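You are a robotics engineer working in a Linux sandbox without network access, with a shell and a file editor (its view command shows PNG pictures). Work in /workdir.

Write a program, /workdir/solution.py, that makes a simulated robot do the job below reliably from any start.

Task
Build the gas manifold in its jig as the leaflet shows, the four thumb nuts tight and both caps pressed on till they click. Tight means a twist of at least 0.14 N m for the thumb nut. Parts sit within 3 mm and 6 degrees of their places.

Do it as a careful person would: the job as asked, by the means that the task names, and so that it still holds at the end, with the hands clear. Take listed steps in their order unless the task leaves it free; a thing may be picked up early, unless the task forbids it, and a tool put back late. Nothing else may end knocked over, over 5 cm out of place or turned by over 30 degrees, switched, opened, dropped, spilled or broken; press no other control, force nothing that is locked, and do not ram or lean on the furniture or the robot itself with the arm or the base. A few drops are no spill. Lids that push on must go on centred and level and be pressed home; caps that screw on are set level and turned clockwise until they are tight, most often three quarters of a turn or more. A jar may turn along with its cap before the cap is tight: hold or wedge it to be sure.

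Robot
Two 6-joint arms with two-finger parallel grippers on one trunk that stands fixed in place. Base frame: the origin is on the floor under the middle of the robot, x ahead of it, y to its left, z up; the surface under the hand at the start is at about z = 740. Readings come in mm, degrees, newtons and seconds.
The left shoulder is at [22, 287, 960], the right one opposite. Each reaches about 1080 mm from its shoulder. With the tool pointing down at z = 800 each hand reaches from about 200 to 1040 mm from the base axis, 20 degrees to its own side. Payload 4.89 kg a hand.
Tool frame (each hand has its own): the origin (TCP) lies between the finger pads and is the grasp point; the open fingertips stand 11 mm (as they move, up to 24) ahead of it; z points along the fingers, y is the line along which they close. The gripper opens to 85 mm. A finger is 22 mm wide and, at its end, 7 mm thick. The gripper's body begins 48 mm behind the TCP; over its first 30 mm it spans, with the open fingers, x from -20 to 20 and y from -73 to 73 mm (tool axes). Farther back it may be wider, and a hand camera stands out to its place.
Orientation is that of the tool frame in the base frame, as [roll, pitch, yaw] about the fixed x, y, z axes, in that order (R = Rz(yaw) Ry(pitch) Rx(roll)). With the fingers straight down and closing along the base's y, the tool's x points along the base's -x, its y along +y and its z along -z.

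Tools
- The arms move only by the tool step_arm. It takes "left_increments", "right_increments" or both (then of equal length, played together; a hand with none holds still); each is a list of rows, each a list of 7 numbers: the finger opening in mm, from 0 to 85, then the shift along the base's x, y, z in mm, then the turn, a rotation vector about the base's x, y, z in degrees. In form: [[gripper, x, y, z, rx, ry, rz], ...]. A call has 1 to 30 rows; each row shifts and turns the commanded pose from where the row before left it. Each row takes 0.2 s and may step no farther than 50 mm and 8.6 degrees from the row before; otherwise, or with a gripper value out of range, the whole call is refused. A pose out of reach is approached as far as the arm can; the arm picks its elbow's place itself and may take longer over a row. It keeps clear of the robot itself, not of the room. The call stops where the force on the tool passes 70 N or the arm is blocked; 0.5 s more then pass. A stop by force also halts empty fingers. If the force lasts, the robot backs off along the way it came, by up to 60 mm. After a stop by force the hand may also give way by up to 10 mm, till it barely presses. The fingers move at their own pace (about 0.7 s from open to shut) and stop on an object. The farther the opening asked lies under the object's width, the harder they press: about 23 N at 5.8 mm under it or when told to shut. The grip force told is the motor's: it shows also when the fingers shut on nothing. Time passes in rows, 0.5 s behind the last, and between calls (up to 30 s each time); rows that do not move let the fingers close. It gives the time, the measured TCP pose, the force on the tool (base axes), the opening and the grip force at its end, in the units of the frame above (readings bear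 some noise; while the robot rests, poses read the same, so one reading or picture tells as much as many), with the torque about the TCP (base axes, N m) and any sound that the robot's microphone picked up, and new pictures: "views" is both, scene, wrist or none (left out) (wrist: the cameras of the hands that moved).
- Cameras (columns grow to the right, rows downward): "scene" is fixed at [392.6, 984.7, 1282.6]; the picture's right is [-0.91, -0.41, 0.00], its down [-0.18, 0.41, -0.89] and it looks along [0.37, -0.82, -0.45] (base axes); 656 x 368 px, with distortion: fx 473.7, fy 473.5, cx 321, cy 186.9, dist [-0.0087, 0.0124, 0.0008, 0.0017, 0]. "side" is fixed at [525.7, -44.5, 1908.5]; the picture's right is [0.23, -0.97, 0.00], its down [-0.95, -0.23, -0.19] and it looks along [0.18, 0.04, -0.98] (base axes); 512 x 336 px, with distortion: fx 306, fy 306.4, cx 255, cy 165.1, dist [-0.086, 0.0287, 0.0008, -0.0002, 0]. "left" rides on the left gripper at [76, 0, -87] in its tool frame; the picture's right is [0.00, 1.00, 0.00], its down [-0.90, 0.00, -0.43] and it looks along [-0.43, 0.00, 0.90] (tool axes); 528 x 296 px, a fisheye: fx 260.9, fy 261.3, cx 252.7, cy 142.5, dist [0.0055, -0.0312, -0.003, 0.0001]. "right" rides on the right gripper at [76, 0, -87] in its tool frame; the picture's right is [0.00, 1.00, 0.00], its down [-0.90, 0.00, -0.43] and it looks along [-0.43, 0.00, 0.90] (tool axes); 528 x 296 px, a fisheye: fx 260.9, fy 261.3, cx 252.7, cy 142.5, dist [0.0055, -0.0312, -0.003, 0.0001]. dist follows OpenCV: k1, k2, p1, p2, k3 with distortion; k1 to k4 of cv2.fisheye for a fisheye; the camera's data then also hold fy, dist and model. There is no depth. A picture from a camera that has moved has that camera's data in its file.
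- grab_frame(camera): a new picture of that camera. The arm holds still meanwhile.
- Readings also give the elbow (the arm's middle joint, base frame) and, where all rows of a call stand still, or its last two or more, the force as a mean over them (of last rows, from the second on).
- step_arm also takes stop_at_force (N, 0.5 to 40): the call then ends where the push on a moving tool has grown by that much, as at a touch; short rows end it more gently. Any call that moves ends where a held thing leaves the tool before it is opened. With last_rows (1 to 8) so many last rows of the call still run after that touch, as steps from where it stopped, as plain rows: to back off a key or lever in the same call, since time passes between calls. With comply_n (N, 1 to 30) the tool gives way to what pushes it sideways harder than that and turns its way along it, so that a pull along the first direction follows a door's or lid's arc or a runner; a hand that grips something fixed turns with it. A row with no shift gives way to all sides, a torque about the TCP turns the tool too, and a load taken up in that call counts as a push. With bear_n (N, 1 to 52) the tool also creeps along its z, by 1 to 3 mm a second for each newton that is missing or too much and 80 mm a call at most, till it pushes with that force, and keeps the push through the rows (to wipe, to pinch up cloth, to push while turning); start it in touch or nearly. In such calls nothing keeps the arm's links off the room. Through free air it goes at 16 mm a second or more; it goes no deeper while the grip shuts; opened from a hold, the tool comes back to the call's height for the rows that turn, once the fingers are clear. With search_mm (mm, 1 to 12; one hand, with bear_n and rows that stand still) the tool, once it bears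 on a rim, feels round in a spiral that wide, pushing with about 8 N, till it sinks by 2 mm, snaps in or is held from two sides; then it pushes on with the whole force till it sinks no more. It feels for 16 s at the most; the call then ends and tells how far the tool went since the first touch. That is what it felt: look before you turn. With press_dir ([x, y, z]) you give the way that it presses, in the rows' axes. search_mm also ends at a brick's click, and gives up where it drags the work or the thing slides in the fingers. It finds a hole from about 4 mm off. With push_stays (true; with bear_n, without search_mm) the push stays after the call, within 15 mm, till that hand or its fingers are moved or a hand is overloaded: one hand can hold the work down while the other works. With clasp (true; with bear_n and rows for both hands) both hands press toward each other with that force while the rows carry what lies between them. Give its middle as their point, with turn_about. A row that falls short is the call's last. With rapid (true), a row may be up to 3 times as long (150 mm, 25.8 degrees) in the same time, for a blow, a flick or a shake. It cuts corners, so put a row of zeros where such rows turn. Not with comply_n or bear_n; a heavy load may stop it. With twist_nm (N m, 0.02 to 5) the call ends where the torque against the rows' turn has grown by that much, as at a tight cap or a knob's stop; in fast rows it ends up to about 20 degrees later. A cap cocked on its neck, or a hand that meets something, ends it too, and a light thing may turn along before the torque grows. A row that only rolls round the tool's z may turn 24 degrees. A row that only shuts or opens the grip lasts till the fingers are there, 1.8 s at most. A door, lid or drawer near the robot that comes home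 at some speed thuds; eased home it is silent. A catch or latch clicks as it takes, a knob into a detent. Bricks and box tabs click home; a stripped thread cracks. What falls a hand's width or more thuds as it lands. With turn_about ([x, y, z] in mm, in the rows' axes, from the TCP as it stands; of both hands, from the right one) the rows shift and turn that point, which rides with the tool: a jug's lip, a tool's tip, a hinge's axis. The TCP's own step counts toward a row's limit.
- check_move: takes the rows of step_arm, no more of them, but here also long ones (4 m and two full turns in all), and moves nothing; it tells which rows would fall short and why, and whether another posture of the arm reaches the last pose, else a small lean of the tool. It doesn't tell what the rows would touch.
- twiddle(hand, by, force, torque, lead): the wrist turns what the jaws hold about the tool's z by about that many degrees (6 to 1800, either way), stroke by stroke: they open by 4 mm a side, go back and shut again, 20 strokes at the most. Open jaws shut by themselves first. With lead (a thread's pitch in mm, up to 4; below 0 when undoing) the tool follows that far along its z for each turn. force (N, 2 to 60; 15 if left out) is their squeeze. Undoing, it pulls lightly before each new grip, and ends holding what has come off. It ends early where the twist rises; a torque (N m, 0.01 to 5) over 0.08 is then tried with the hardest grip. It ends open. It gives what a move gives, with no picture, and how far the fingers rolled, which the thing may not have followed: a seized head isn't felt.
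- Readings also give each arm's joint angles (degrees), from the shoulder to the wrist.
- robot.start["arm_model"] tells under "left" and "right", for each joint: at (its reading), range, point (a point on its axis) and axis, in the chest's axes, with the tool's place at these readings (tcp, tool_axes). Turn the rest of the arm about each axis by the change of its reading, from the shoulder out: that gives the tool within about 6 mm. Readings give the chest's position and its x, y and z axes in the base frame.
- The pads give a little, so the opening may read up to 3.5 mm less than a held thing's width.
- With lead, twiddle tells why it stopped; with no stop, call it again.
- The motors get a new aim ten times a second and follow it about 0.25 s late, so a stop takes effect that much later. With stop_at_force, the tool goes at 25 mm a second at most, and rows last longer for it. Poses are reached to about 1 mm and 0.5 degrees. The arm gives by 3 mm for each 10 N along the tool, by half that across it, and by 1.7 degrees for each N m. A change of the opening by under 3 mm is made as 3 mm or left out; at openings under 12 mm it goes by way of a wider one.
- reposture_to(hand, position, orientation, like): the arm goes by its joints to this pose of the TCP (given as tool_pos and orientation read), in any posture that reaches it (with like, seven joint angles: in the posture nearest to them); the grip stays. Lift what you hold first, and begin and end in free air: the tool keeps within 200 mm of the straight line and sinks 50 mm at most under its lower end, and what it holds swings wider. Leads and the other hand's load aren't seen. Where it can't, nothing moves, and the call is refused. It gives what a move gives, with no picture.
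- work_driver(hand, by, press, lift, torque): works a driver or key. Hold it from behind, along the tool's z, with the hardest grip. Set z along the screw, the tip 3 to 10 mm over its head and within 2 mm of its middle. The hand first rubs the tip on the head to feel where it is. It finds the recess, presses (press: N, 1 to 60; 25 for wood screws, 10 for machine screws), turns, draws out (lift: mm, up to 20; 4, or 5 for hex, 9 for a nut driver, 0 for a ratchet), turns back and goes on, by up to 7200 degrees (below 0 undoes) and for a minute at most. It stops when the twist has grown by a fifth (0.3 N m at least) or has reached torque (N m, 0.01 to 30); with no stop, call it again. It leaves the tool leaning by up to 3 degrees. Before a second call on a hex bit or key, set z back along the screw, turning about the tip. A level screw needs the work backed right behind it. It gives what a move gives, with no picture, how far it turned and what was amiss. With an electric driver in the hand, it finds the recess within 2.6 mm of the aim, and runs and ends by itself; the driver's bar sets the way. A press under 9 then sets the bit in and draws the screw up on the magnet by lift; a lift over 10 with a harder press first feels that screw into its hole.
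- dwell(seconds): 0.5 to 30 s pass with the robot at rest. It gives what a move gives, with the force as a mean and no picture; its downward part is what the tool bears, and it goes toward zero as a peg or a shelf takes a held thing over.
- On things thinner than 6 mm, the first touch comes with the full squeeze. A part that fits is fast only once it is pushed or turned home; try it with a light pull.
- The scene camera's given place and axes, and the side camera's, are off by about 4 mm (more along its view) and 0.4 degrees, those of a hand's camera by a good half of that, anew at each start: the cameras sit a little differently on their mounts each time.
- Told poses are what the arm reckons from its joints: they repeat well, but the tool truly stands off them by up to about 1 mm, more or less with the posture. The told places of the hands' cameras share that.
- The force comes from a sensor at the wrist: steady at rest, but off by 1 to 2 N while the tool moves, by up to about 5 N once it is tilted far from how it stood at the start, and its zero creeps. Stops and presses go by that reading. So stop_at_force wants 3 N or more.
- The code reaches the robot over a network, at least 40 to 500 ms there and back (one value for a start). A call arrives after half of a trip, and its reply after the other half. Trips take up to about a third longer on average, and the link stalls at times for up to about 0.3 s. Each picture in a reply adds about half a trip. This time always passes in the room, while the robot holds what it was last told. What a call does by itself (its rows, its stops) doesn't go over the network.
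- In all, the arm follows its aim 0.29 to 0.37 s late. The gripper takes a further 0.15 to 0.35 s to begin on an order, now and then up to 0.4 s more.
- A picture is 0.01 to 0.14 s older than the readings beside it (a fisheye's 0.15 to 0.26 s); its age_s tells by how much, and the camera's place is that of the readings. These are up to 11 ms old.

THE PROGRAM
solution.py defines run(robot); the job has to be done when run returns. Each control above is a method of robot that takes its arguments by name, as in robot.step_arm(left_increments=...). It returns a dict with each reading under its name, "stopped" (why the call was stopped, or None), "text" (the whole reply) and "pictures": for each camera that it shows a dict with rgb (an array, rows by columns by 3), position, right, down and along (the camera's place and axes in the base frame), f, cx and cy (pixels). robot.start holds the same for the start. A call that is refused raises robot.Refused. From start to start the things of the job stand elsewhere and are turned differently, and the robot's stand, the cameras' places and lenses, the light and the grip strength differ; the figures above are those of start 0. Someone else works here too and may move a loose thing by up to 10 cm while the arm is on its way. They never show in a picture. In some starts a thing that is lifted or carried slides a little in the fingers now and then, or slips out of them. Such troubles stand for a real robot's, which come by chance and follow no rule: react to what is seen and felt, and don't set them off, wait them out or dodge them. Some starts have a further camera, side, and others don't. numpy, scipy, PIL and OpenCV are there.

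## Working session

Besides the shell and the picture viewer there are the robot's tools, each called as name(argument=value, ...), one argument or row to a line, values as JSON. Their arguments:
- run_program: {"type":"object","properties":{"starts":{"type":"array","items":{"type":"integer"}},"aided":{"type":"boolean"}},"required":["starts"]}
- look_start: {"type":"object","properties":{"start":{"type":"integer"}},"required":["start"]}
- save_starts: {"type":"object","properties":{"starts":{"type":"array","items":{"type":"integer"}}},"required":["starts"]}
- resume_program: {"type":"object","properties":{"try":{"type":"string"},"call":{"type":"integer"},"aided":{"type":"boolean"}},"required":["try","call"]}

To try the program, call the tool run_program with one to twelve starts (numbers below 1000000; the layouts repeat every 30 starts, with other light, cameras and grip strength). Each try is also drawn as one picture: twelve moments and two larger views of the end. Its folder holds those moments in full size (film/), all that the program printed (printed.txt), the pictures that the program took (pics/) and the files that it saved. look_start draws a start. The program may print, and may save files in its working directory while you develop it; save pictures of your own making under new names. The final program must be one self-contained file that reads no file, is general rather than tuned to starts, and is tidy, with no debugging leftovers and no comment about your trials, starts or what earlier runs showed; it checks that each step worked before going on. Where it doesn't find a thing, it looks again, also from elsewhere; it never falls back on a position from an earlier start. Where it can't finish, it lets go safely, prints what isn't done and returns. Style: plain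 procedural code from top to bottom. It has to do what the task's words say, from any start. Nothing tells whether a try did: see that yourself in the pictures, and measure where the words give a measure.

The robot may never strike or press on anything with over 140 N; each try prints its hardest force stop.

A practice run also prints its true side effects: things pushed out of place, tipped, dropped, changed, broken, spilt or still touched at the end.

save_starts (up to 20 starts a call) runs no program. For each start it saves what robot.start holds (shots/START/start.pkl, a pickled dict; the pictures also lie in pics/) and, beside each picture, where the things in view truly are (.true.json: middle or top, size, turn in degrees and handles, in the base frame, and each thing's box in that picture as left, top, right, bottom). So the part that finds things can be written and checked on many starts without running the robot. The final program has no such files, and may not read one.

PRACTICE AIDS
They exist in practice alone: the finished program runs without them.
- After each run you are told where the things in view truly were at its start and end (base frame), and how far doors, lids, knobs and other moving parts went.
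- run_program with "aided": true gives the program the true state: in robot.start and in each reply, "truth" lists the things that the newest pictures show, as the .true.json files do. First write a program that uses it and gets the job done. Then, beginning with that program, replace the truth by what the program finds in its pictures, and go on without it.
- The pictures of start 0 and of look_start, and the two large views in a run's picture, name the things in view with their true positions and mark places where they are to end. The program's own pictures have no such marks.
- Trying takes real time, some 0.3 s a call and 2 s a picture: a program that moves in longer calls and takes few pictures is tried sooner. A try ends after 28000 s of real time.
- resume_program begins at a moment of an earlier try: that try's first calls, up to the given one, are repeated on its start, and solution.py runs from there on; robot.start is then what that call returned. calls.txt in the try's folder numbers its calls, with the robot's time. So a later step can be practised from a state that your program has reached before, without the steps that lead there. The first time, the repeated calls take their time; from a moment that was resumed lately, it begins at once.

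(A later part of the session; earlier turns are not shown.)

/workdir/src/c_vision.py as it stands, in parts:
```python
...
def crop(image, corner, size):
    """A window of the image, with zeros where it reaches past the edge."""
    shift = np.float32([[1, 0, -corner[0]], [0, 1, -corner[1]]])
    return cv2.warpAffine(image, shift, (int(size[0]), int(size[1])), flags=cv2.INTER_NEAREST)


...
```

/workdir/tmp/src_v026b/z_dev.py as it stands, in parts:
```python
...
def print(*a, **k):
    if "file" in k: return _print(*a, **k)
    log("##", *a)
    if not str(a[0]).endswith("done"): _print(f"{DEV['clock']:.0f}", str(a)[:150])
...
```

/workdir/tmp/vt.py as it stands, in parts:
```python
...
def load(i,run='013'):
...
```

View /workdir/tmp/endview.png

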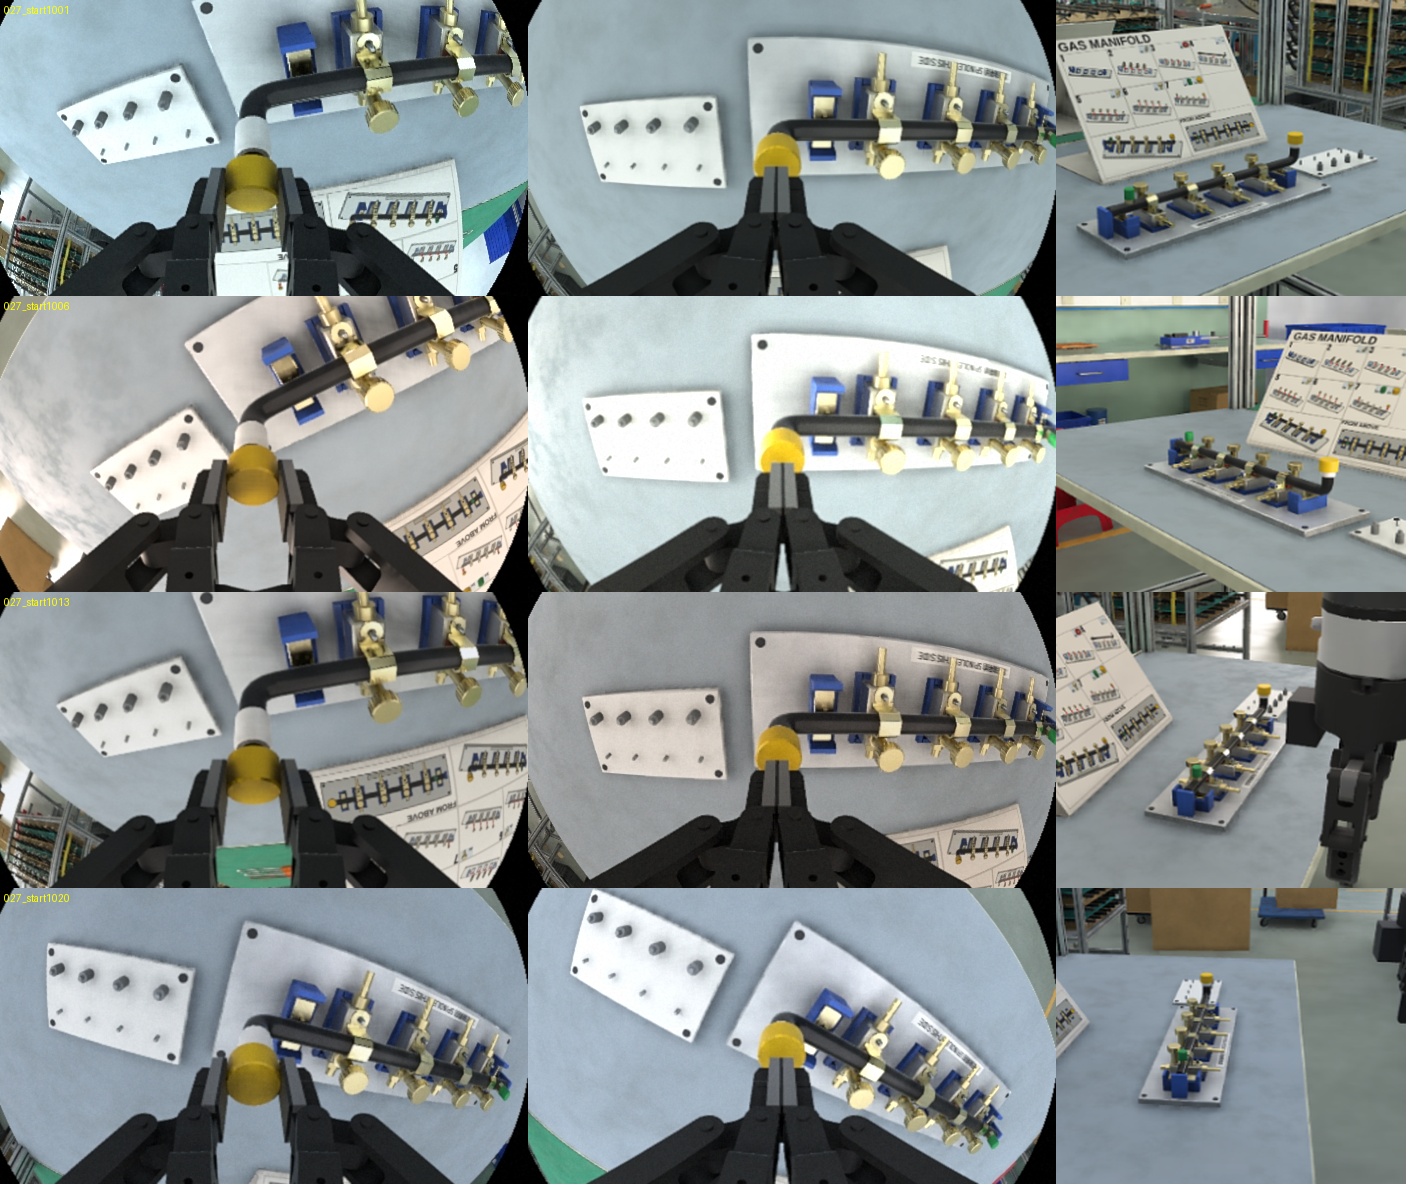

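run_program(
  starts=[1032,1037,1045,1052],
  aided=false,
)

```text
start 1032: the program ran to its end; ended at 2029 s after 865 calls; force stops 0; side effects: none; picture: runs/028_start1032/film.png
truly, at the start (base frame, mm): manifold pipe middle [930.0, 132.0, 773.0], turned -90.0 degrees; stud valve middle [801.0, 432.0, 760.0], turned -112.0 degrees; spigot seal middle [814.0, -165.0, 764.0], turned -90.0 degrees; pipe saddle middle [683.0, -131.0, 752.0], turned 92.0 degrees; stud valve middle [695.0, 381.0, 760.0], turned 33.0 degrees; spigot seal middle [814.0, -205.0, 764.0], turned -90.0 degrees; pipe saddle middle [658.0, 118.0, 752.0], turned -116.0 degrees; stud valve middle [907.0, 502.0, 760.0], turned 88.0 degrees; spigot seal middle [814.0, -245.0, 764.0], turned -90.0 degrees; pipe saddle middle [738.0, -216.0, 752.0], turned 127.0 degrees; stud valve middle [686.0, 191.0, 760.0], turned 104.0 degrees; spigot seal middle [814.0, -285.0, 764.0], turned -90.0 degrees; pipe saddle middle [649.0, -267.0, 752.0], turned 146.0 degrees; thumb nut middle [979.0, 53.0, 749.0], turned 143.0 degrees; thumb nut middle [689.0, 17.0, 749.0], turned 137.0 degrees; thumb nut middle [652.0, -95.0, 749.0], turned -113.0 degrees
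truly, at the end (base frame, mm): manifold pipe middle [804.0, 99.0, 807.0], turned -90.0 degrees; stud valve middle [798.0, 225.0, 772.0], turned -89.0 degrees; pipe saddle middle [805.0, 150.0, 790.0], turned 91.0 degrees; stud valve middle [798.0, 150.0, 772.0], turned -89.0 degrees; pipe saddle middle [805.0, 224.0, 790.0], turned -89.0 degrees; stud valve middle [798.0, 0.0, 772.0], turned -89.0 degrees; pipe saddle middle [805.0, 75.0, 790.0], turned 92.0 degrees; stud valve middle [797.0, 75.0, 772.0], turned -89.0 degrees; pipe saddle middle [805.0, 0.0, 790.0], turned 91.0 degrees; thumb nut middle [824.0, 75.0, 797.0], turned 108.0 degrees; thumb nut middle [825.0, 150.0, 797.0], turned 153.0 degrees; thumb nut middle [825.0, 225.0, 797.0], turned 2.0 degrees; thumb nut middle [825.0, 0.0, 797.0], turned 138.0 degrees; inlet dust cap middle [805.0, -84.0, 836.0], turned 36.0 degrees; test point cap middle [804.0, 258.0, 813.0], turned -123.0 degrees
valve at 112 mm: done
valve at 38 mm: done
valve at -38 mm: done
valve at -112 mm: done
seal at 112 mm: done
seal at 38 mm: done
seal at -38 mm: done
seal at -112 mm: done
pipe at 0 mm: done
saddle at 112 mm: done
saddle at 38 mm: done
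saddle at -38 mm: done
saddle at -112 mm: done
nut at 112 mm: done
nut at 38 mm: done
nut at -38 mm: done
nut at -112 mm: done
test point cap at 146 mm: done
inlet cap at -197 mm: done
The manifold is built.

start 1037: the program ran to its end; ended at 3356 s after 1323 calls; force stops 0; side effects: none; picture: runs/028_start1037/film.png
truly, at the start (base frame, mm): manifold pipe middle [963.0, -60.0, 773.0], turned -89.0 degrees; stud valve middle [734.0, 298.0, 760.0], turned 65.0 degrees; spigot seal middle [814.0, -265.0, 764.0], turned -90.0 degrees; pipe saddle middle [654.0, 85.0, 752.0], turned -55.0 degrees; stud valve middle [746.0, 420.0, 760.0], turned 55.0 degrees; spigot seal middle [814.0, -305.0, 764.0], turned -90.0 degrees; pipe saddle middle [772.0, -445.0, 752.0], turned -108.0 degrees; stud valve middle [699.0, 193.0, 760.0], turned -66.0 degrees; spigot seal middle [814.0, -345.0, 764.0], turned -90.0 degrees; pipe saddle middle [1024.0, -311.0, 752.0], turned -169.0 degrees; stud valve middle [899.0, 394.0, 760.0], turned -142.0 degrees; spigot seal middle [814.0, -385.0, 764.0], turned -90.0 degrees; pipe saddle middle [673.0, -355.0, 752.0], turned 169.0 degrees; thumb nut middle [744.0, -399.0, 749.0], turned -73.0 degrees; thumb nut middle [667.0, -189.0, 749.0], turned 161.0 degrees; thumb nut middle [882.0, -190.0, 749.0], turned -135.0 degrees
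truly, at the end (base frame, mm): manifold pipe middle [806.0, -1.0, 807.0], turned -90.0 degrees; stud valve middle [798.0, -101.0, 772.0], turned -90.0 degrees; pipe saddle middle [805.0, 124.0, 790.0], turned -90.0 degrees; stud valve middle [798.0, -26.0, 772.0], turned -90.0 degrees; pipe saddle middle [805.0, 49.0, 790.0], turned -90.0 degrees; stud valve middle [798.0, 124.0, 772.0], turned -90.0 degrees; spigot seal middle [806.0, -26.0, 780.0], turned -72.0 degrees; pipe saddle middle [805.0, -101.0, 790.0], turned -89.0 degrees; stud valve middle [798.0, 49.0, 772.0], turned -90.0 degrees; pipe saddle middle [805.0, -26.0, 790.0], turned 91.0 degrees; thumb nut middle [825.0, 49.0, 797.0], turned -140.0 degrees; thumb nut middle [825.0, 124.0, 797.0], turned -162.0 degrees; thumb nut middle [825.0, -26.0, 797.0], turned 160.0 degrees; thumb nut middle [825.0, -101.0, 797.0], turned -159.0 degrees; inlet dust cap middle [695.0, -122.0, 753.0], turned 3.0 degrees; test point cap middle [806.0, 157.0, 813.0], turned -159.0 degrees
valve at 112 mm: done
valve at 38 mm: done
valve at -38 mm: done
valve at -112 mm: done
seal at 112 mm: done
seal at 38 mm: done
seal at -38 mm: done
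seal at -112 mm: done
pipe at 0 mm: done
saddle at 112 mm: done
saddle at 38 mm: done
saddle at -38 mm: done
saddle at -112 mm: done
nut at 112 mm: done
nut at 38 mm: done
nut at -38 mm: done
nut at -112 mm: done
test point cap at 146 mm: done
the inlet cap slipped out of the fingers
the inlet cap didn't go into its seat
the inlet cap didn't go into its seat
the inlet cap didn't go into its seat
the inlet cap slipped out of the fingers
the inlet cap didn't go into its seat
the inlet cap didn't go into its seat
Not done: inlet cap

start 1045: the program ran to its end; ended at 2077 s after 821 calls; force stops 0; side effects: none; picture: runs/028_start1045/film.png
truly, at the start (base frame, mm): manifold pipe middle [920.0, 160.0, 773.0], turned 94.0 degrees; stud valve middle [819.0, 310.0, 760.0], turned -124.0 degrees; pipe saddle middle [688.0, -213.0, 752.0], turned -108.0 degrees; stud valve middle [773.0, 412.0, 760.0], turned -111.0 degrees; pipe saddle middle [762.0, -406.0, 752.0], turned 83.0 degrees; stud valve middle [667.0, 91.0, 760.0], turned -141.0 degrees; pipe saddle middle [848.0, -417.0, 752.0], turned 49.0 degrees; stud valve middle [950.0, 444.0, 760.0], turned 26.0 degrees; pipe saddle middle [703.0, -145.0, 752.0], turned -31.0 degrees; thumb nut middle [956.0, -169.0, 749.0], turned 161.0 degrees; thumb nut middle [688.0, -61.0, 749.0], turned 92.0 degrees; thumb nut middle [895.0, -57.0, 749.0], turned 56.0 degrees; thumb nut middle [638.0, -319.0, 749.0], turned 156.0 degrees; inlet dust cap middle [748.0, 561.0, 749.0], turned -15.0 degrees; test point cap middle [849.0, 538.0, 748.0], turned -104.0 degrees
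truly, at the end (base frame, mm): manifold pipe middle [804.0, 49.0, 807.0], turned -90.0 degrees; stud valve middle [798.0, 25.0, 772.0], turned -89.0 degrees; pipe saddle middle [804.0, 175.0, 790.0], turned -88.0 degrees; stud valve middle [797.0, 175.0, 772.0], turned -89.0 degrees; pipe saddle middle [805.0, 24.0, 790.0], turned 91.0 degrees; stud valve middle [797.0, 100.0, 772.0], turned -89.0 degrees; spigot seal middle [804.0, 100.0, 780.0], turned -4.0 degrees; pipe saddle middle [805.0, -50.0, 790.0], turned 91.0 degrees; stud valve middle [797.0, -50.0, 772.0], turned -89.0 degrees; pipe saddle middle [804.0, 100.0, 790.0], turned 91.0 degrees; thumb nut middle [825.0, 25.0, 797.0], turned -156.0 degrees; thumb nut middle [824.0, 100.0, 797.0], turned 154.0 degrees; thumb nut middle [824.0, -50.0, 797.0], turned 13.0 degrees; thumb nut middle [824.0, 175.0, 797.0], turned -140.0 degrees; inlet dust cap middle [805.0, -135.0, 836.0], turned -72.0 degrees; test point cap middle [804.0, 207.0, 813.0], turned -159.0 degrees
valve at 112 mm: done
valve at 38 mm: done
valve at -38 mm: done
valve at -112 mm: done
seal at 112 mm: done
seal at 38 mm: done
seal at -38 mm: done
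seal at -112 mm: done
pipe at 0 mm: done
saddle at 112 mm: done
saddle at 38 mm: done
saddle at -38 mm: done
saddle at -112 mm: done
nut at 112 mm: done
nut at 38 mm: done
nut at -38 mm: done
nut at -112 mm: done
test point cap at 146 mm: done
inlet cap at -197 mm: done
The manifold is built.

start 1052: the program ran to its end; ended at 2025 s after 789 calls; force stops 0; side effects: none; picture: runs/028_start1052/film.png
truly, at the start (base frame, mm): manifold pipe middle [911.0, 26.0, 773.0], turned -89.0 degrees; stud valve middle [738.0, 302.0, 760.0], turned 75.0 degrees; spigot seal middle [814.0, -265.0, 764.0], turned -90.0 degrees; pipe saddle middle [988.0, -444.0, 752.0], turned -161.0 degrees; stud valve middle [786.0, 496.0, 760.0], turned -155.0 degrees; spigot seal middle [814.0, -305.0, 764.0], turned -90.0 degrees; pipe saddle middle [1038.0, -257.0, 752.0], turned 63.0 degrees; stud valve middle [688.0, 151.0, 760.0], turned -44.0 degrees; spigot seal middle [814.0, -345.0, 764.0], turned -90.0 degrees; pipe saddle middle [754.0, -469.0, 752.0], turned 7.0 degrees; stud valve middle [926.0, 290.0, 760.0], turned -53.0 degrees; spigot seal middle [814.0, -385.0, 764.0], turned -90.0 degrees; pipe saddle middle [661.0, -427.0, 752.0], turned -62.0 degrees; thumb nut middle [654.0, -258.0, 749.0], turned 131.0 degrees; thumb nut middle [864.0, -470.0, 749.0], turned -77.0 degrees; thumb nut middle [702.0, -316.0, 749.0], turned -140.0 degrees
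truly, at the end (base frame, mm): manifold pipe middle [805.0, -1.0, 807.0], turned -90.0 degrees; stud valve middle [797.0, -100.0, 772.0], turned -89.0 degrees; pipe saddle middle [805.0, -24.0, 790.0], turned -88.0 degrees; stud valve middle [798.0, -25.0, 772.0], turned -89.0 degrees; pipe saddle middle [805.0, -100.0, 790.0], turned 91.0 degrees; stud valve middle [797.0, 50.0, 772.0], turned -89.0 degrees; pipe saddle middle [805.0, 51.0, 790.0], turned 91.0 degrees; stud valve middle [797.0, 125.0, 772.0], turned -89.0 degrees; spigot seal middle [805.0, -25.0, 780.0], turned -96.0 degrees; pipe saddle middle [805.0, 125.0, 790.0], turned -89.0 degrees; thumb nut middle [824.0, -100.0, 797.0], turned -54.0 degrees; thumb nut middle [825.0, -25.0, 797.0], turned -141.0 degrees; thumb nut middle [824.0, 50.0, 797.0], turned -12.0 degrees; thumb nut middle [824.0, 125.0, 797.0], turned 138.0 degrees; inlet dust cap middle [805.0, -185.0, 836.0], turned 49.0 degrees; test point cap middle [805.0, 157.0, 813.0], turned 39.0 degrees
valve at 112 mm: done
valve at 38 mm: done
valve at -38 mm: done
valve at -112 mm: done
seal at 112 mm: done
seal at 38 mm: done
seal at -38 mm: done
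seal at -112 mm: done
pipe at 0 mm: done
saddle at 112 mm: done
saddle at 38 mm: done
saddle at -38 mm: done
saddle at -112 mm: done
nut at 112 mm: done
nut at 38 mm: done
nut at -38 mm: done
nut at -112 mm: done
test point cap at 146 mm: done
inlet cap at -197 mm: done
The manifold is built.
```

```bash
cd /workdir && ls runs/028_start1037/pics | grep png | sort -n | tail -n 110 | tr '\n' ' '; echo; grep -n grab_frame runs/028_start1037/calls.txt | tail -n 110 | awk '{printf "%s %s | ", $1, $2}'; cat src/z_dev.py; cat src/y_drop2.py src/y_notight.py
```

```text
475_right.png 477_right.png 490_right.png 501_right.png 513_right.png 515_right.png 525_right.png 540_left.png 576_left.png 589_right.png 591_right.png 603_right.png 613_left.png 646_left.png 658_right.png 660_right.png 681_right.png 683_right.png 692_right.png 705_right.png 737_right.png 748_right.png 750_right.png 769_right.png 771_right.png 780_right.png 790_right.png 821_right.png 833_left.png 835_left.png 848_left.png 859_left.png 870_left.png 872_left.png 886_left.png 888_left.png 890_left.png 893_left.png 895_left.png 918_right.png 921_right.png 926_left.png 929_left.png 934_right.png 937_right.png 942_left.png 945_left.png 950_right.png 953_right.png 971_left.png 981_left.png 1000_right.png 1002_right.png 1004_right.png 1006_right.png 1032_right.png 1034_right.png 1038_right.png 1040_right.png 1044_right.png 1046_right.png 1059_right.png 1069_right.png 1093_right.png 1095_right.png 1097_right.png 1099_right.png 1121_right.png 1123_right.png 1127_right.png 1129_right.png 1133_right.png 1135_right.png 1153_right.png 1164_right.png 1175_right.png 1177_right.png 1179_right.png 1181_right.png 1183_right.png 1201_right.png 1203_right.png 1207_right.png 1209_right.png 1213_right.png 1215_right.png 1228_right.png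 1240_right.png 1261_right.png 1263_right.png 1265_right.png 1267_right.png 1287_right.png 1289_right.png 1293_right.png 1295_right.png 1299_right.png 1301_right.png 1318_right.png 1331_right.png 1349_right.png 1351_right.png 1353_right.png 1355_right.png 1379_right.png 1381_right.png 1385_right.png 1387_right.png 1391_right.png 1393_right.png 
428:428 794.9 | 430:430 797.2 | 442:442 818.4 | 453:453 836.7 | 464:464 856.4 | 466:466 858.6 | 476:476 880.9 | 490:490 907.0 | 523:523 1126.0 | 535:535 1146.5 | 537:537 1148.7 | 549:549 1170.4 | 559:559 1191.8 | 589:589 1406.8 | 601:601 1430.8 | 603:603 1433.1 | 623:623 1474.2 | 625:625 1476.4 | 634:634 1494.3 | 647:647 1514.6 | 677:677 1729.9 | 688:688 1750.0 | 690:690 1752.3 | 708:708 1789.0 | 710:710 1791.2 | 719:719 1809.1 | 729:729 1825.5 | 758:758 2042.4 | 770:770 2063.5 | 772:772 2065.8 | 785:785 2087.2 | 795:795 2102.7 | 806:806 2119.1 | 808:808 2121.3 | 822:822 2146.7 | 824:824 2151.1 | 826:826 2155.5 | 829:829 2167.0 | 831:831 2169.2 | 853:853 2215.4 | 856:856 2219.4 | 861:861 2234.8 | 864:864 2238.5 | 869:869 2253.1 | 872:872 2256.8 | 877:877 2272.7 | 880:880 2276.5 | 885:885 2290.9 | 888:888 2294.6 | 905:905 2333.7 | 915:915 2362.5 | 934:934 2412.9 | 936:936 2415.1 | 938:938 2422.5 | 940:940 2424.7 | 965:965 2476.5 | 967:967 2478.8 | 971:971 2493.1 | 973:973 2495.4 | 977:977 2510.9 | 979:979 2513.2 | 992:992 2545.1 | 1002:1002 2573.9 | 1025:1025 2625.2 | 1027:1027 2627.5 | 1029:1029 2634.3 | 1031:1031 2636.6 | 1053:1053 2684.8 | 1055:1055 2687.1 | 1059:1059 2701.5 | 1061:1061 2703.7 | 1065:1065 2719.6 | 1067:1067 2721.8 | 1084:1084 2760.3 | 1095:1095 2790.7 | 1106:1106 2826.9 | 1108:1108 2831.3 | 1110:1110 2835.7 | 1112:1112 2847.7 | 1114:1114 2849.9 | 1131:1131 2891.9 | 1133:1133 2894.1 | 1137:1137 2907.6 | 1139:1139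 2909.8 | 1143:1143 2925.4 | 1145:1145 2927.6 | 1158:1158 2960.0 | 1170:1170 2991.8 | 1190:1190 3039.5 | 1192:1192 3041.8 | 1194:1194 3049.4 | 1196:1196 3051.6 | 1216:1216 3096.9 | 1218:1218 3099.2 | 1222:1222 3114.2 | 1224:1224 3116.5 | 1228:1228 3131.6 | 1230:1230 3133.8 | 1247:1247 3171.2 | 1259:1259 3202.9 | 1277:1277 3248.9 | 1279:1279 3251.1 | 1281:1281 3258.5 | 1283:1283 3260.8 | 1307:1307 3312.1 | 1309:1309 3314.3 | 1313:1313 3327.9 | 1315:1315 3330.2 | 1319:1319 3345.4 | 1321:1321 3347.6 | 

# ---------------------------------------------------------------- DEV ONLY
import pickle, time, traceback
np.set_printoptions(precision=1, suppress=True, linewidth=200)
DEV = {"calls": [], "clock": 0, "truth": [], "pics": 0, "log": None}
NAME={'manifold pipe':'pipe','stud valve':'valve','spigot seal':'seal','pipe saddle':'saddle','thumb nut':'nut','test point cap':'test point cap','inlet dust cap':'inlet cap'}
def log(*a):
    if DEV["log"] is None: DEV["log"] = open(DEV.get("logname", "log.txt"), "w")
    print(f"[{DEV['clock']:.0f} c{len(DEV['calls'])} p{DEV['pics']}]", *a, file=DEV["log"], flush=True)
class Rec:
    def __init__(s, robot):
        s.r = robot; s.start = robot.start; s.Refused = robot.Refused
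        s.f = None if DEV.get("replay") else open("rec.pkl", "wb")
        if s.f: pickle.dump({k: v for k, v in robot.start.items() if k != "pictures"}, s.f)
    def __getattr__(s, name):
        def call(**k):
            r = getattr(s.r, name)(**k)
            DEV["calls"].append(name); DEV["clock"] = r.get("clock", DEV["clock"])
            if name == "grab_frame": DEV["pics"] += 1; DEV["truth"] = r.get("truth") or []
            if s.f:
                q = {a: b for a, b in r.items() if a not in ("text", "pictures", "truth") or (a == "truth" and name == "grab_frame")}
                q["pictures"] = {c: dict(p, rgb=cv2.imencode(".png", p["rgb"])[1]) for c, p in (r.get("pictures") or {}).items()}
                pickle.dump((name, k, q), s.f); s.f.flush()
            if name == "twiddle" or "bear_n" in k or (r.get("stopped") and "changed by as much" not in r["stopped"]) or r.get("heard"):
                log("   ", name, (r.get("stopped") or "")[:75], {a: b for a, b in r.items() if a in ("heard", "fingers rolled") or "went since" in a})
            return r
        return call
def bbc(kind, where):
    s = PARTS[kind]["body"]["skin"]; return apply(where, (s.min(0) + s.max(0)) / 2)
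def vs(thing, where=None):
    where = thing["pose"] if where is None else where
    c = bbc(thing["kind"], where); t = f"{thing['kind']} {c.round()} tilt {angle(where[:3, 2], UP):.0f} s{thing['score']:.2f}"
    T = [u for u in DEV["truth"] if NAME.get(u["name"]) == thing["kind"]]
    if T:
        u = min(T, key=lambda u: distance(u["centre"], c))
        if distance(u["centre"], c) < 35: t += f" true-est {u['centre'] - c} tilt {u['tilt']}"
    return t
def wrap(name, before=None, after=None):
    f = globals()[name]
    def g(*a, **k):
        if before: before(*a, **k)
        r = f(*a, **k)
        if after: after(r, *a, **k)
        return r
    globals()[name] = g
def hand(arm, tool):
    a = attitude(tool); return f"{arm['name'][0]} {a[:3].round()} tilt {angle(tool[:3,2],-UP):.0f} cam {tool[2,0]*-1:.1f} yaw {a[5]:.0f}"
def _plan(p, seat):
    if not p: return log("plan: none for", seat["kind"], [vs(t) for t in loose(seat["kind"])])
    if "stroke" in p: return log("plan sweep", f"{p['cost']:.1f}", vs(p["thing"]), "|", hand(p["arm"], p["pick"]), p["grip"]["width"], p["stroke"])
    log("plan", "relay" if "lying" in p else "direct", f"{p['cost']:.1f}", vs(p["thing"]), "|", hand(p["arm"], p["pick"]), "->", hand(p["arm"], p["goal"] @ p["turn"] @ p["grip"]["tool"]))
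wrap("plan_for", after=_plan)
def _found(r, views):
    for t in world["things"]:
        if not t.get("logged"):
            t["logged"] = 1
            if len(views) < 20 or t["score"] < 0.7: log("  found", vs(t), f"shown {t['shown']:.2f}")
    if len(views) > 5: log("things", len(world["things"]), sorted(t["kind"] for t in world["things"]) == sorted(s["kind"] for s in world["seats"]))
wrap("find_things", after=_found)
wrap("calibrate", after=lambda r, v: log("jig", world["jig"][:3, 3], [(a["mount"][:3, 3], a["offset"]) for a in world["arms"]]))
wrap("descend", after=lambda r, arm, goal, *a, **k: log(f"  descend left {r:.1f} lateral", (arm["tool"] - goal)[:2, 3]))
wrap("grasp", after=lambda r, p: log(f"  grasp opening {p['arm']['opening']:.1f}"))
wrap("jig_in", after=lambda r, v: DEV.update(jig=(r - world["jig"])[:3, 3]))
def _jig(r, view):
    t = view["arm"]["load"]
    if t: log("  hover jig", DEV["jig"], vs(t))
wrap("jig_in", after=_jig)
def succeeds(action, *arguments):
    try:
        action(*arguments); return True
    except Exception as mishap:
        if isinstance(mishap, SystemError): raise
        if not isinstance(mishap, RuntimeError): log(traceback.format_exc()); print(traceback.format_exc()[-300:])
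        print(mishap); return False
wrap("shows_seated", after=lambda r, arm, tool, seat: log("  seated", r, vs(seat["thing"])))
wrap("search", before=lambda k: log("search", k["kind"], k["searches"], world["lost"] and world["lost"]["pose"][:3, 3]))
_print = print
def print(*a, **k):
    if "file" in k: return _print(*a, **k)
    log("##", *a)
    if not str(a[0]).endswith("done"): _print(f"{DEV['clock']:.0f}", str(a)[:150])
_run = run
def run(robot):
    t = time.time()
    try: _run(Rec(robot))
    except Exception: log(traceback.format_exc()); _print(traceback.format_exc()[-600:])
    _print(f"sim {DEV['clock']:.0f} s, real {time.time() - t:.0f} s, cpu {time.process_time():.0f}, pics {DEV['pics']}")

import random
SPOTS = {("seal", 1): [(-6, 140), (30, -237), (-20, -140)], ("nut", 1): [(48, 75), (-48, 0)]}
DROP = {("nut", 0), ("nut", 3), ("test point cap", 0), ("inlet cap", 0)}
_insert0, _step0 = insert, step
def insert(plan, seat):
    if "rng" not in DEV: DEV["rng"] = random.Random(int(world["jig"][1, 3] * 1000))
    key = seat["kind"], [s is seat for s in world["seats"] if s["kind"] == seat["kind"]].index(True)
    if not seat.get("tried"):
        seat["tried"] = True
        DEV["drop"] = key in DROP
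        if key in SPOTS:
            arm = plan["arm"]; spot = DEV["rng"].choice(SPOTS[key])
            goal = seat_pose({"place": np.array([*spot, 14.0])}, world["jig"]) @ plan["turn"] @ inverse(arm["hold"])
            travel(arm, goal, 2.0)
            log("DROP", key, spot, arm["load"]["pose"][:3, 3])
            read(world["robot"].step_arm(**{arm["name"] + "_increments": [[arm["opening"] + 10, 0, 0, 0, 0, 0, 0]]}))
            thing, arm["load"] = arm["load"], None
            arm["grip"] = arm["opening"]
            forget(thing)
            raise RuntimeError("injected")
    try: _insert0(plan, seat)
    finally: DEV["drop"] = False
def step(arm, shifts, **options):
    if DEV.get("drop") and arm["load"] and len(shifts) > 5 and np.linalg.norm(np.sum(shifts, 0)[:2]) > 30:
        DEV["drop"] = False
        r = DEV["rng"]; k = r.randint(1, 3)
        rows = [[float(0 if i < k else arm["opening"] + 10), *map(float, s)] for i, s in enumerate(shifts[:k + 3])]
        read(world["robot"].step_arm(**{arm["name"] + "_increments": rows}))
        log("DROP", arm["load"]["kind"], apply(inverse(world["jig"]), bbc(arm["load"]["kind"], arm["load"]["pose"])))
        return _step0(arm, np.zeros((1, 6)))
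    return _step0(arm, shifts, **options)

_finish0 = finish
def finish(arm, seat):
    if seat["kind"] == "nut":
        log("  nut height", height_error(seat, (0, 0, 35)))
        return True
    return _finish0(arm, seat)
```

View /workdir/runs/028_start1037/film.png

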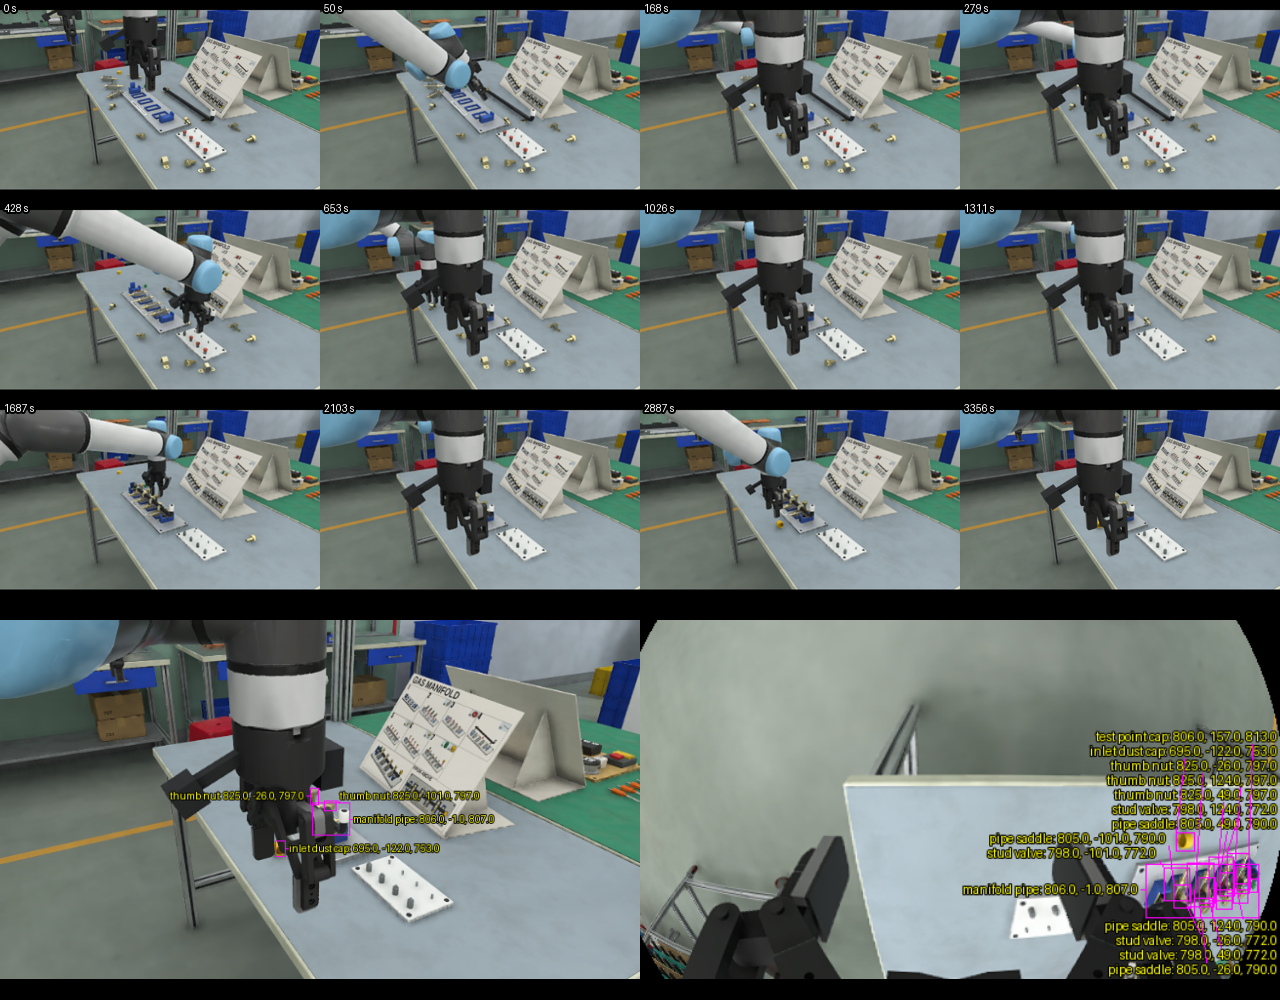

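```bash
cd /workdir && cat > tmp/sheet.py <<'EOF'
import sys, glob, os, numpy as np
from PIL import Image, ImageDraw
run, a, b = sys.argv[1], int(sys.argv[2]), int(sys.argv[3])
cols = int(sys.argv[4]) if len(sys.argv) > 4 else 5
pics = [p for p in sorted(glob.glob(f"/workdir/runs/{run}/pics/*.png"), key=lambda p: int(os.path.basename(p).split("_")[0])) if a <= int(os.path.basename(p).split("_")[0]) <= b]
W, H = 300, 240
sheet = Image.new("RGB", (W*cols, H*((len(pics)+cols-1)//cols)))
for i, p in enumerate(pics):
    im = Image.open(p).convert("RGB").crop((110, 20, 410, 260))
    ImageDraw.Draw(im).text((4, 4), os.path.basename(p)[:-4], fill=(255, 0, 0))
    sheet.paste(im, (W*(i % cols), H*(i//cols)))
sheet.save("/workdir/tmp/sheet.png")
EOF
python tmp/sheet.py 028_start1037 870 1069
```

```text
(no output)
```

View /workdir/tmp/sheet.png

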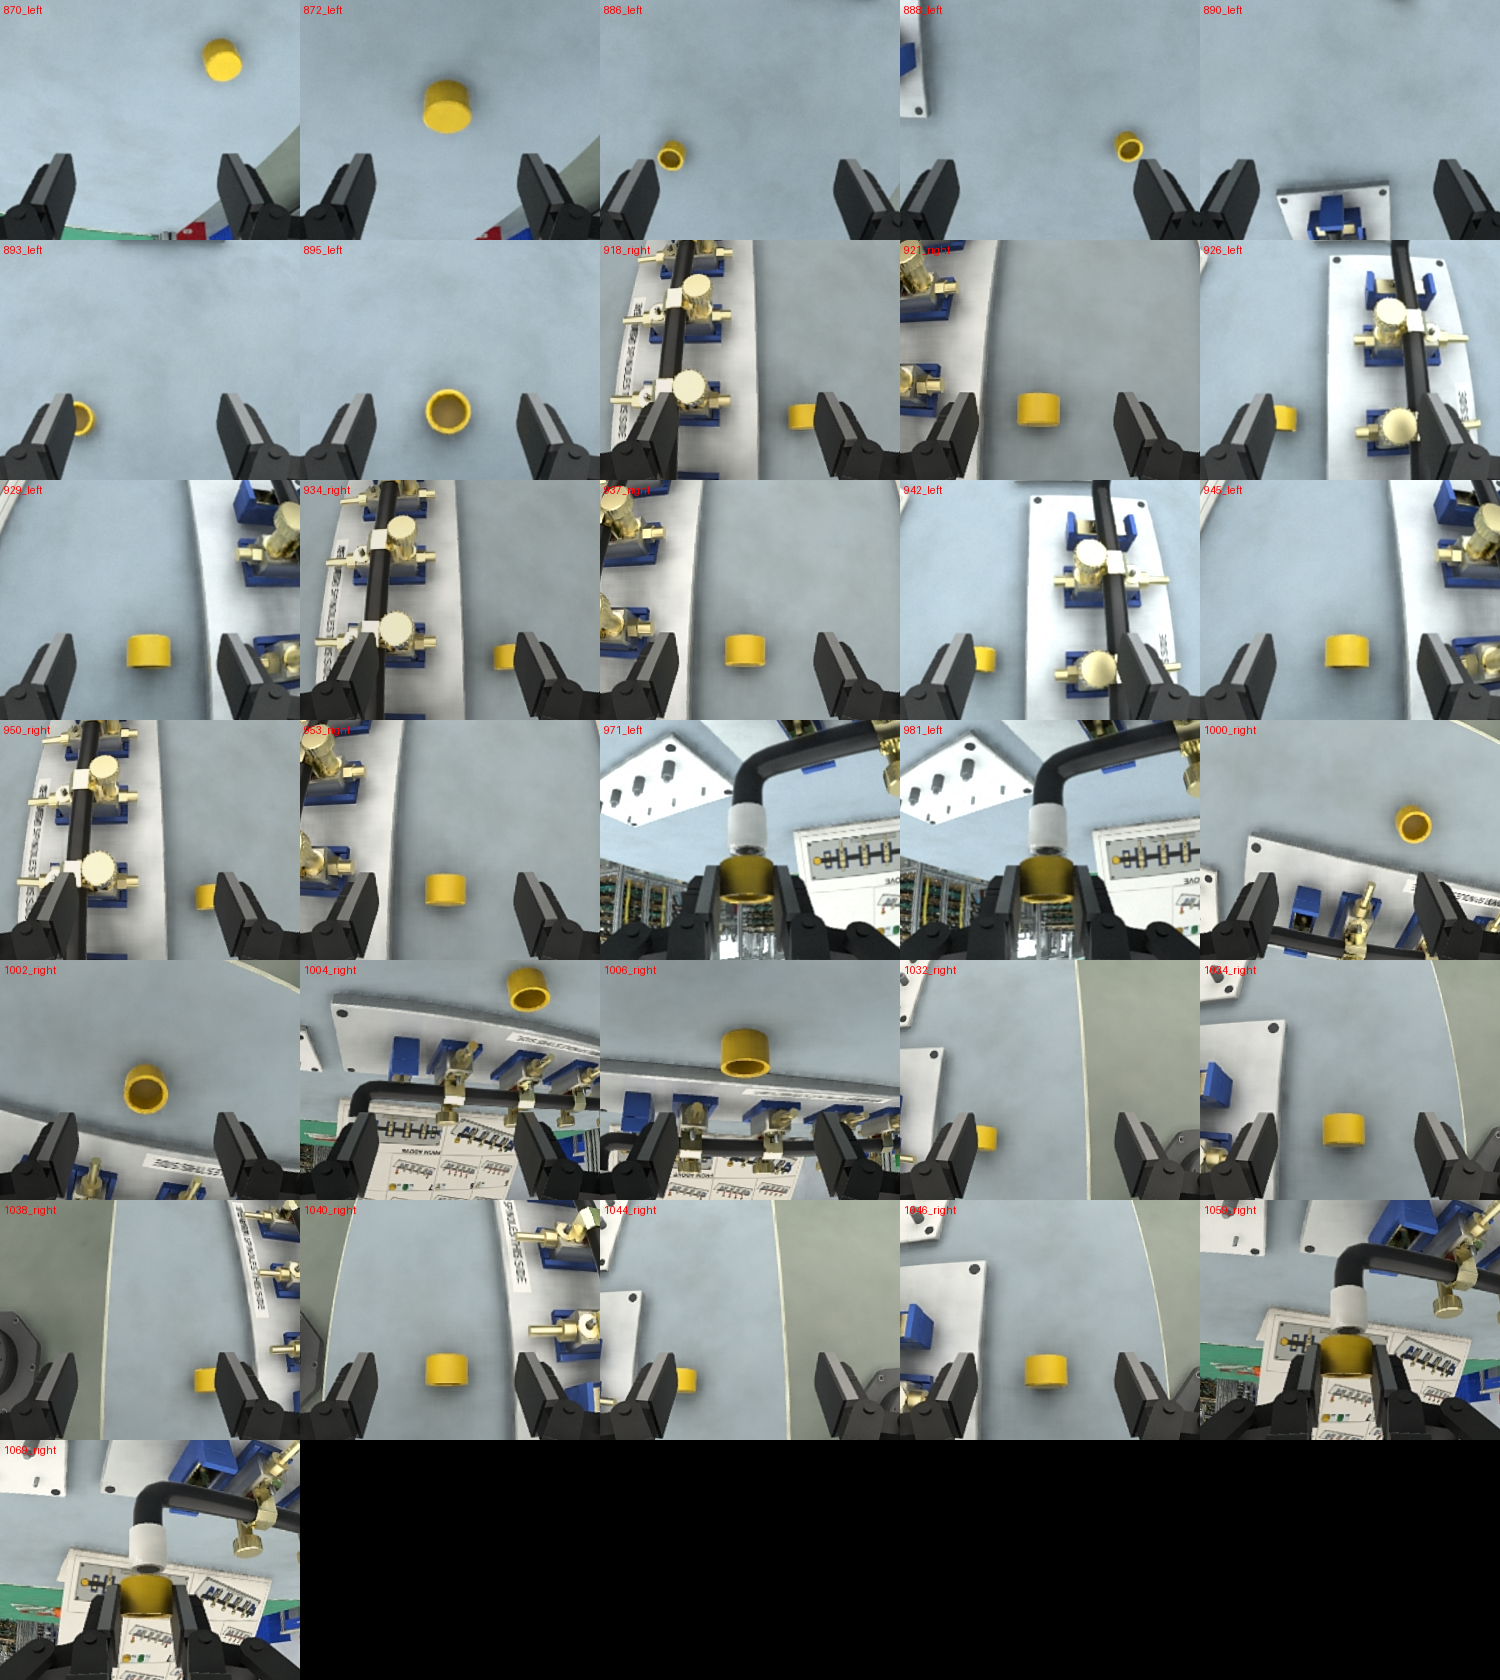

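```bash
cd /workdir && cat runs/028_start1037/pics/921_right.json; echo; ls runs/028_start1037/pics | grep png | sort -n | head -30 | tr '\n' ' '; echo; cat tmp/rp.py; ls runs/*/rec.pkl | tr '\n' ' '; python - <<'EOF'
import pickle
f=open('/workdir/runs/026_start4/rec.pkl','rb'); s=pickle.load(f); print(s.keys())
while True:
    n,k,q=pickle.load(f)
    if n=='grab_frame':
        print(q.keys()); print([t for t in q['truth'] if 'cap' in t['name']][:1] or q['truth'][:1]); break
EOF
```

```text
{"position": [914.0, -60.6, 919.8], "right": [1.0, 0.0049, -0.0033], "down": [0.0035, -0.9422, -0.335], "along": [-0.0048, 0.335, -0.9422], "f": 260.9, "cx": 252.7, "cy": 142.5, "fy": 261.3, "dist": [0.0055, -0.0312, -0.003, 0.0001], "model": "fisheye", "age_s": 0.176}
000_left.png 000_right.png 000_scene.png 000_side.png 003_left.png 006_left.png 008_left.png 011_left.png 013_left.png 016_left.png 020_right.png 022_right.png 025_right.png 027_right.png 030_right.png 032_right.png 035_right.png 038_right.png 041_right.png 043_right.png 046_right.png 050_left.png 053_left.png 056_left.png 058_left.png 061_left.png 064_left.png 066_left.png 080_left.png 089_left.png 
"""offline helpers on rec.pkl"""
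import pickle,sys,os,time
src=''.join(open('/workdir/src/'+f).read() for f in sorted(os.listdir('/workdir/src')) if f[0] in 'abcdef' and f.endswith('.py'))
exec(src)
np.set_printoptions(precision=2,suppress=True,linewidth=200)
NAME={'manifold pipe':'pipe','stud valve':'valve','spigot seal':'seal','pipe saddle':'saddle','thumb nut':'nut','test point cap':'test point cap','inlet dust cap':'inlet cap'}
def records(run):
    f=open(f'/workdir/runs/{run}/rec.pkl','rb'); out=[pickle.load(f)]
    while True:
        try: out.append(pickle.load(f))
        except Exception: break
    return out
def fresh(start):
    world.clear()
    world.update(robot=None, things=[], seats=make_seats(), missed=[], lost=None, upset=False, clicked=False, last_view=None, surveys=0,
                 chest=np.array(start["chest position"], float), fixed=np.full(MAP_SIZE, TABLE, np.float32),
                 arms=[{"name": name, "side": side, "offset": np.zeros(3), "bias": np.zeros(3), "mount": np.eye(4), "table": None,
                        "grip": 85, "load": None} for name, side in (("left", 1), ("right", -1))])
    read(start)
def frames(R): return [None]+[i for i in range(1,len(R)) if R[i][0]=='grab_frame']
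def getview(R,i):
    name,k,r=R[i]; read(next(q[2] for q in R[i:0:-1] if 'left_orientation' in q[2])); arm=world['arms'][k['camera']=='right']
    p=dict(r['pictures'][arm['name']]); p['rgb']=cv2.imdecode(p['rgb'],1)
    v=make_view(arm,p); v['rgb']=p['rgb']; v['truth']=r.get('truth')
    if 'tray' in world and 'top' in world: mark_parts(v)
    world['last_view']=v
    return v
def overlay(v,items=(),s=2):
    im=cv2.resize(v['rgb'][:,:,::-1].copy(),None,fx=s,fy=s,interpolation=cv2.INTER_CUBIC)
    for body,where,col in items:
        pts,_=visible_edges(body,apply(inverse(where),v['pose'][:3,3]),False)
        for q in project(v,apply(where,pts)):
            if abs(q).max()<2000: cv2.circle(im,tuple(np.round(((q+.5)*s-.5)*8).astype(int)),5,col,-1,cv2.LINE_AA,3)
    return im
def sheet(ims,cols=2,out='/workdir/tmp/a.png'):
    ims=list(ims)
    H=max(i.shape[0] for i in ims);W=max(i.shape[1] for i in ims)
    ims=[cv2.copyMakeBorder(i,0,H-i.shape[0],0,W-i.shape[1],cv2.BORDER_CONSTANT) for i in ims]
    while len(ims)%cols: ims.append(ims[0]*0)
    cv2.imwrite(out,np.vstack([np.hstack(ims[i:i+cols]) for i in range(0,len(ims),cols)]))
def setup(run):
    R=records(run); fresh(R[0]); F=frames(R)
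    V=[getview(R,F[i]) for i in range(1,23)]
    find_jig(V[:12]); calibrate(V); map_table(V)
    return R,F,V
runs/014_start18/rec.pkl runs/014_start28/rec.pkl runs/014_start6/rec.pkl runs/014_start9/rec.pkl runs/015_start12/rec.pkl runs/015_start14/rec.pkl runs/015_start15/rec.pkl runs/015_start16/rec.pkl runs/015_start17/rec.pkl runs/015_start19/rec.pkl runs/015_start2/rec.pkl runs/015_start3/rec.pkl runs/015_start4/rec.pkl runs/015_start5/rec.pkl runs/015_start7/rec.pkl runs/015_start8/rec.pkl runs/016_start21/rec.pkl runs/016_start22/rec.pkl runs/016_start23/rec.pkl runs/016_start25/rec.pkl runs/016_start27/rec.pkl runs/016_start29/rec.pkl runs/017_start1/rec.pkl runs/017_start11/rec.pkl runs/017_start17/rec.pkl runs/017_start22/rec.pkl runs/018_start1/rec.pkl runs/018_start14/rec.pkl runs/018_start24/rec.pkl runs/018_start26/rec.pkl runs/019_start32/rec.pkl runs/019_start35/rec.pkl runs/019_start40/rec.pkl runs/019_start58/rec.pkl runs/023_start104/rec.pkl runs/023_start135/rec.pkl runs/023_start35/rec.pkl runs/023_start38/rec.pkl runs/024_start17/rec.pkl runs/024_start2/rec.pkl runs/024_start22/rec.pkl runs/024_start9/rec.pkl runs/025_start10/rec.pkl runs/025_start21/rec.pkl runs/025_start26/rec.pkl runs/025_start3/rec.pkl runs/026_start12/rec.pkl runs/026_start19/rec.pkl runs/026_start27/rec.pkl runs/026_start4/rec.pkl dict_keys(['stopped', 'text', 'clock', 'left_tool_pos', 'left_orientation', 'left_contact_force', 'left_torque', 'left_opening', 'left_grasp_force', 'left_joint angles', 'left_elbow', 'right_tool_pos', 'right_orientation', 'right_contact_force', 'right_torque', 'right_opening', 'right_grasp_force', 'right_joint angles', 'right_elbow', 'chest position', 'chest axes', 'truth', 'arm_model'])
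dict_keys(['stopped', 'taken', 'truth', 'pictures'])
[{'name': 'manifold pipe', 'centre': [930.0, 99.0, 773.0], 'size': [387.0, 44.0, 67.0], 'yaw': -90.0, 'tilt': 0, 'foot_top_z': [740.0, 807.0]}]
```

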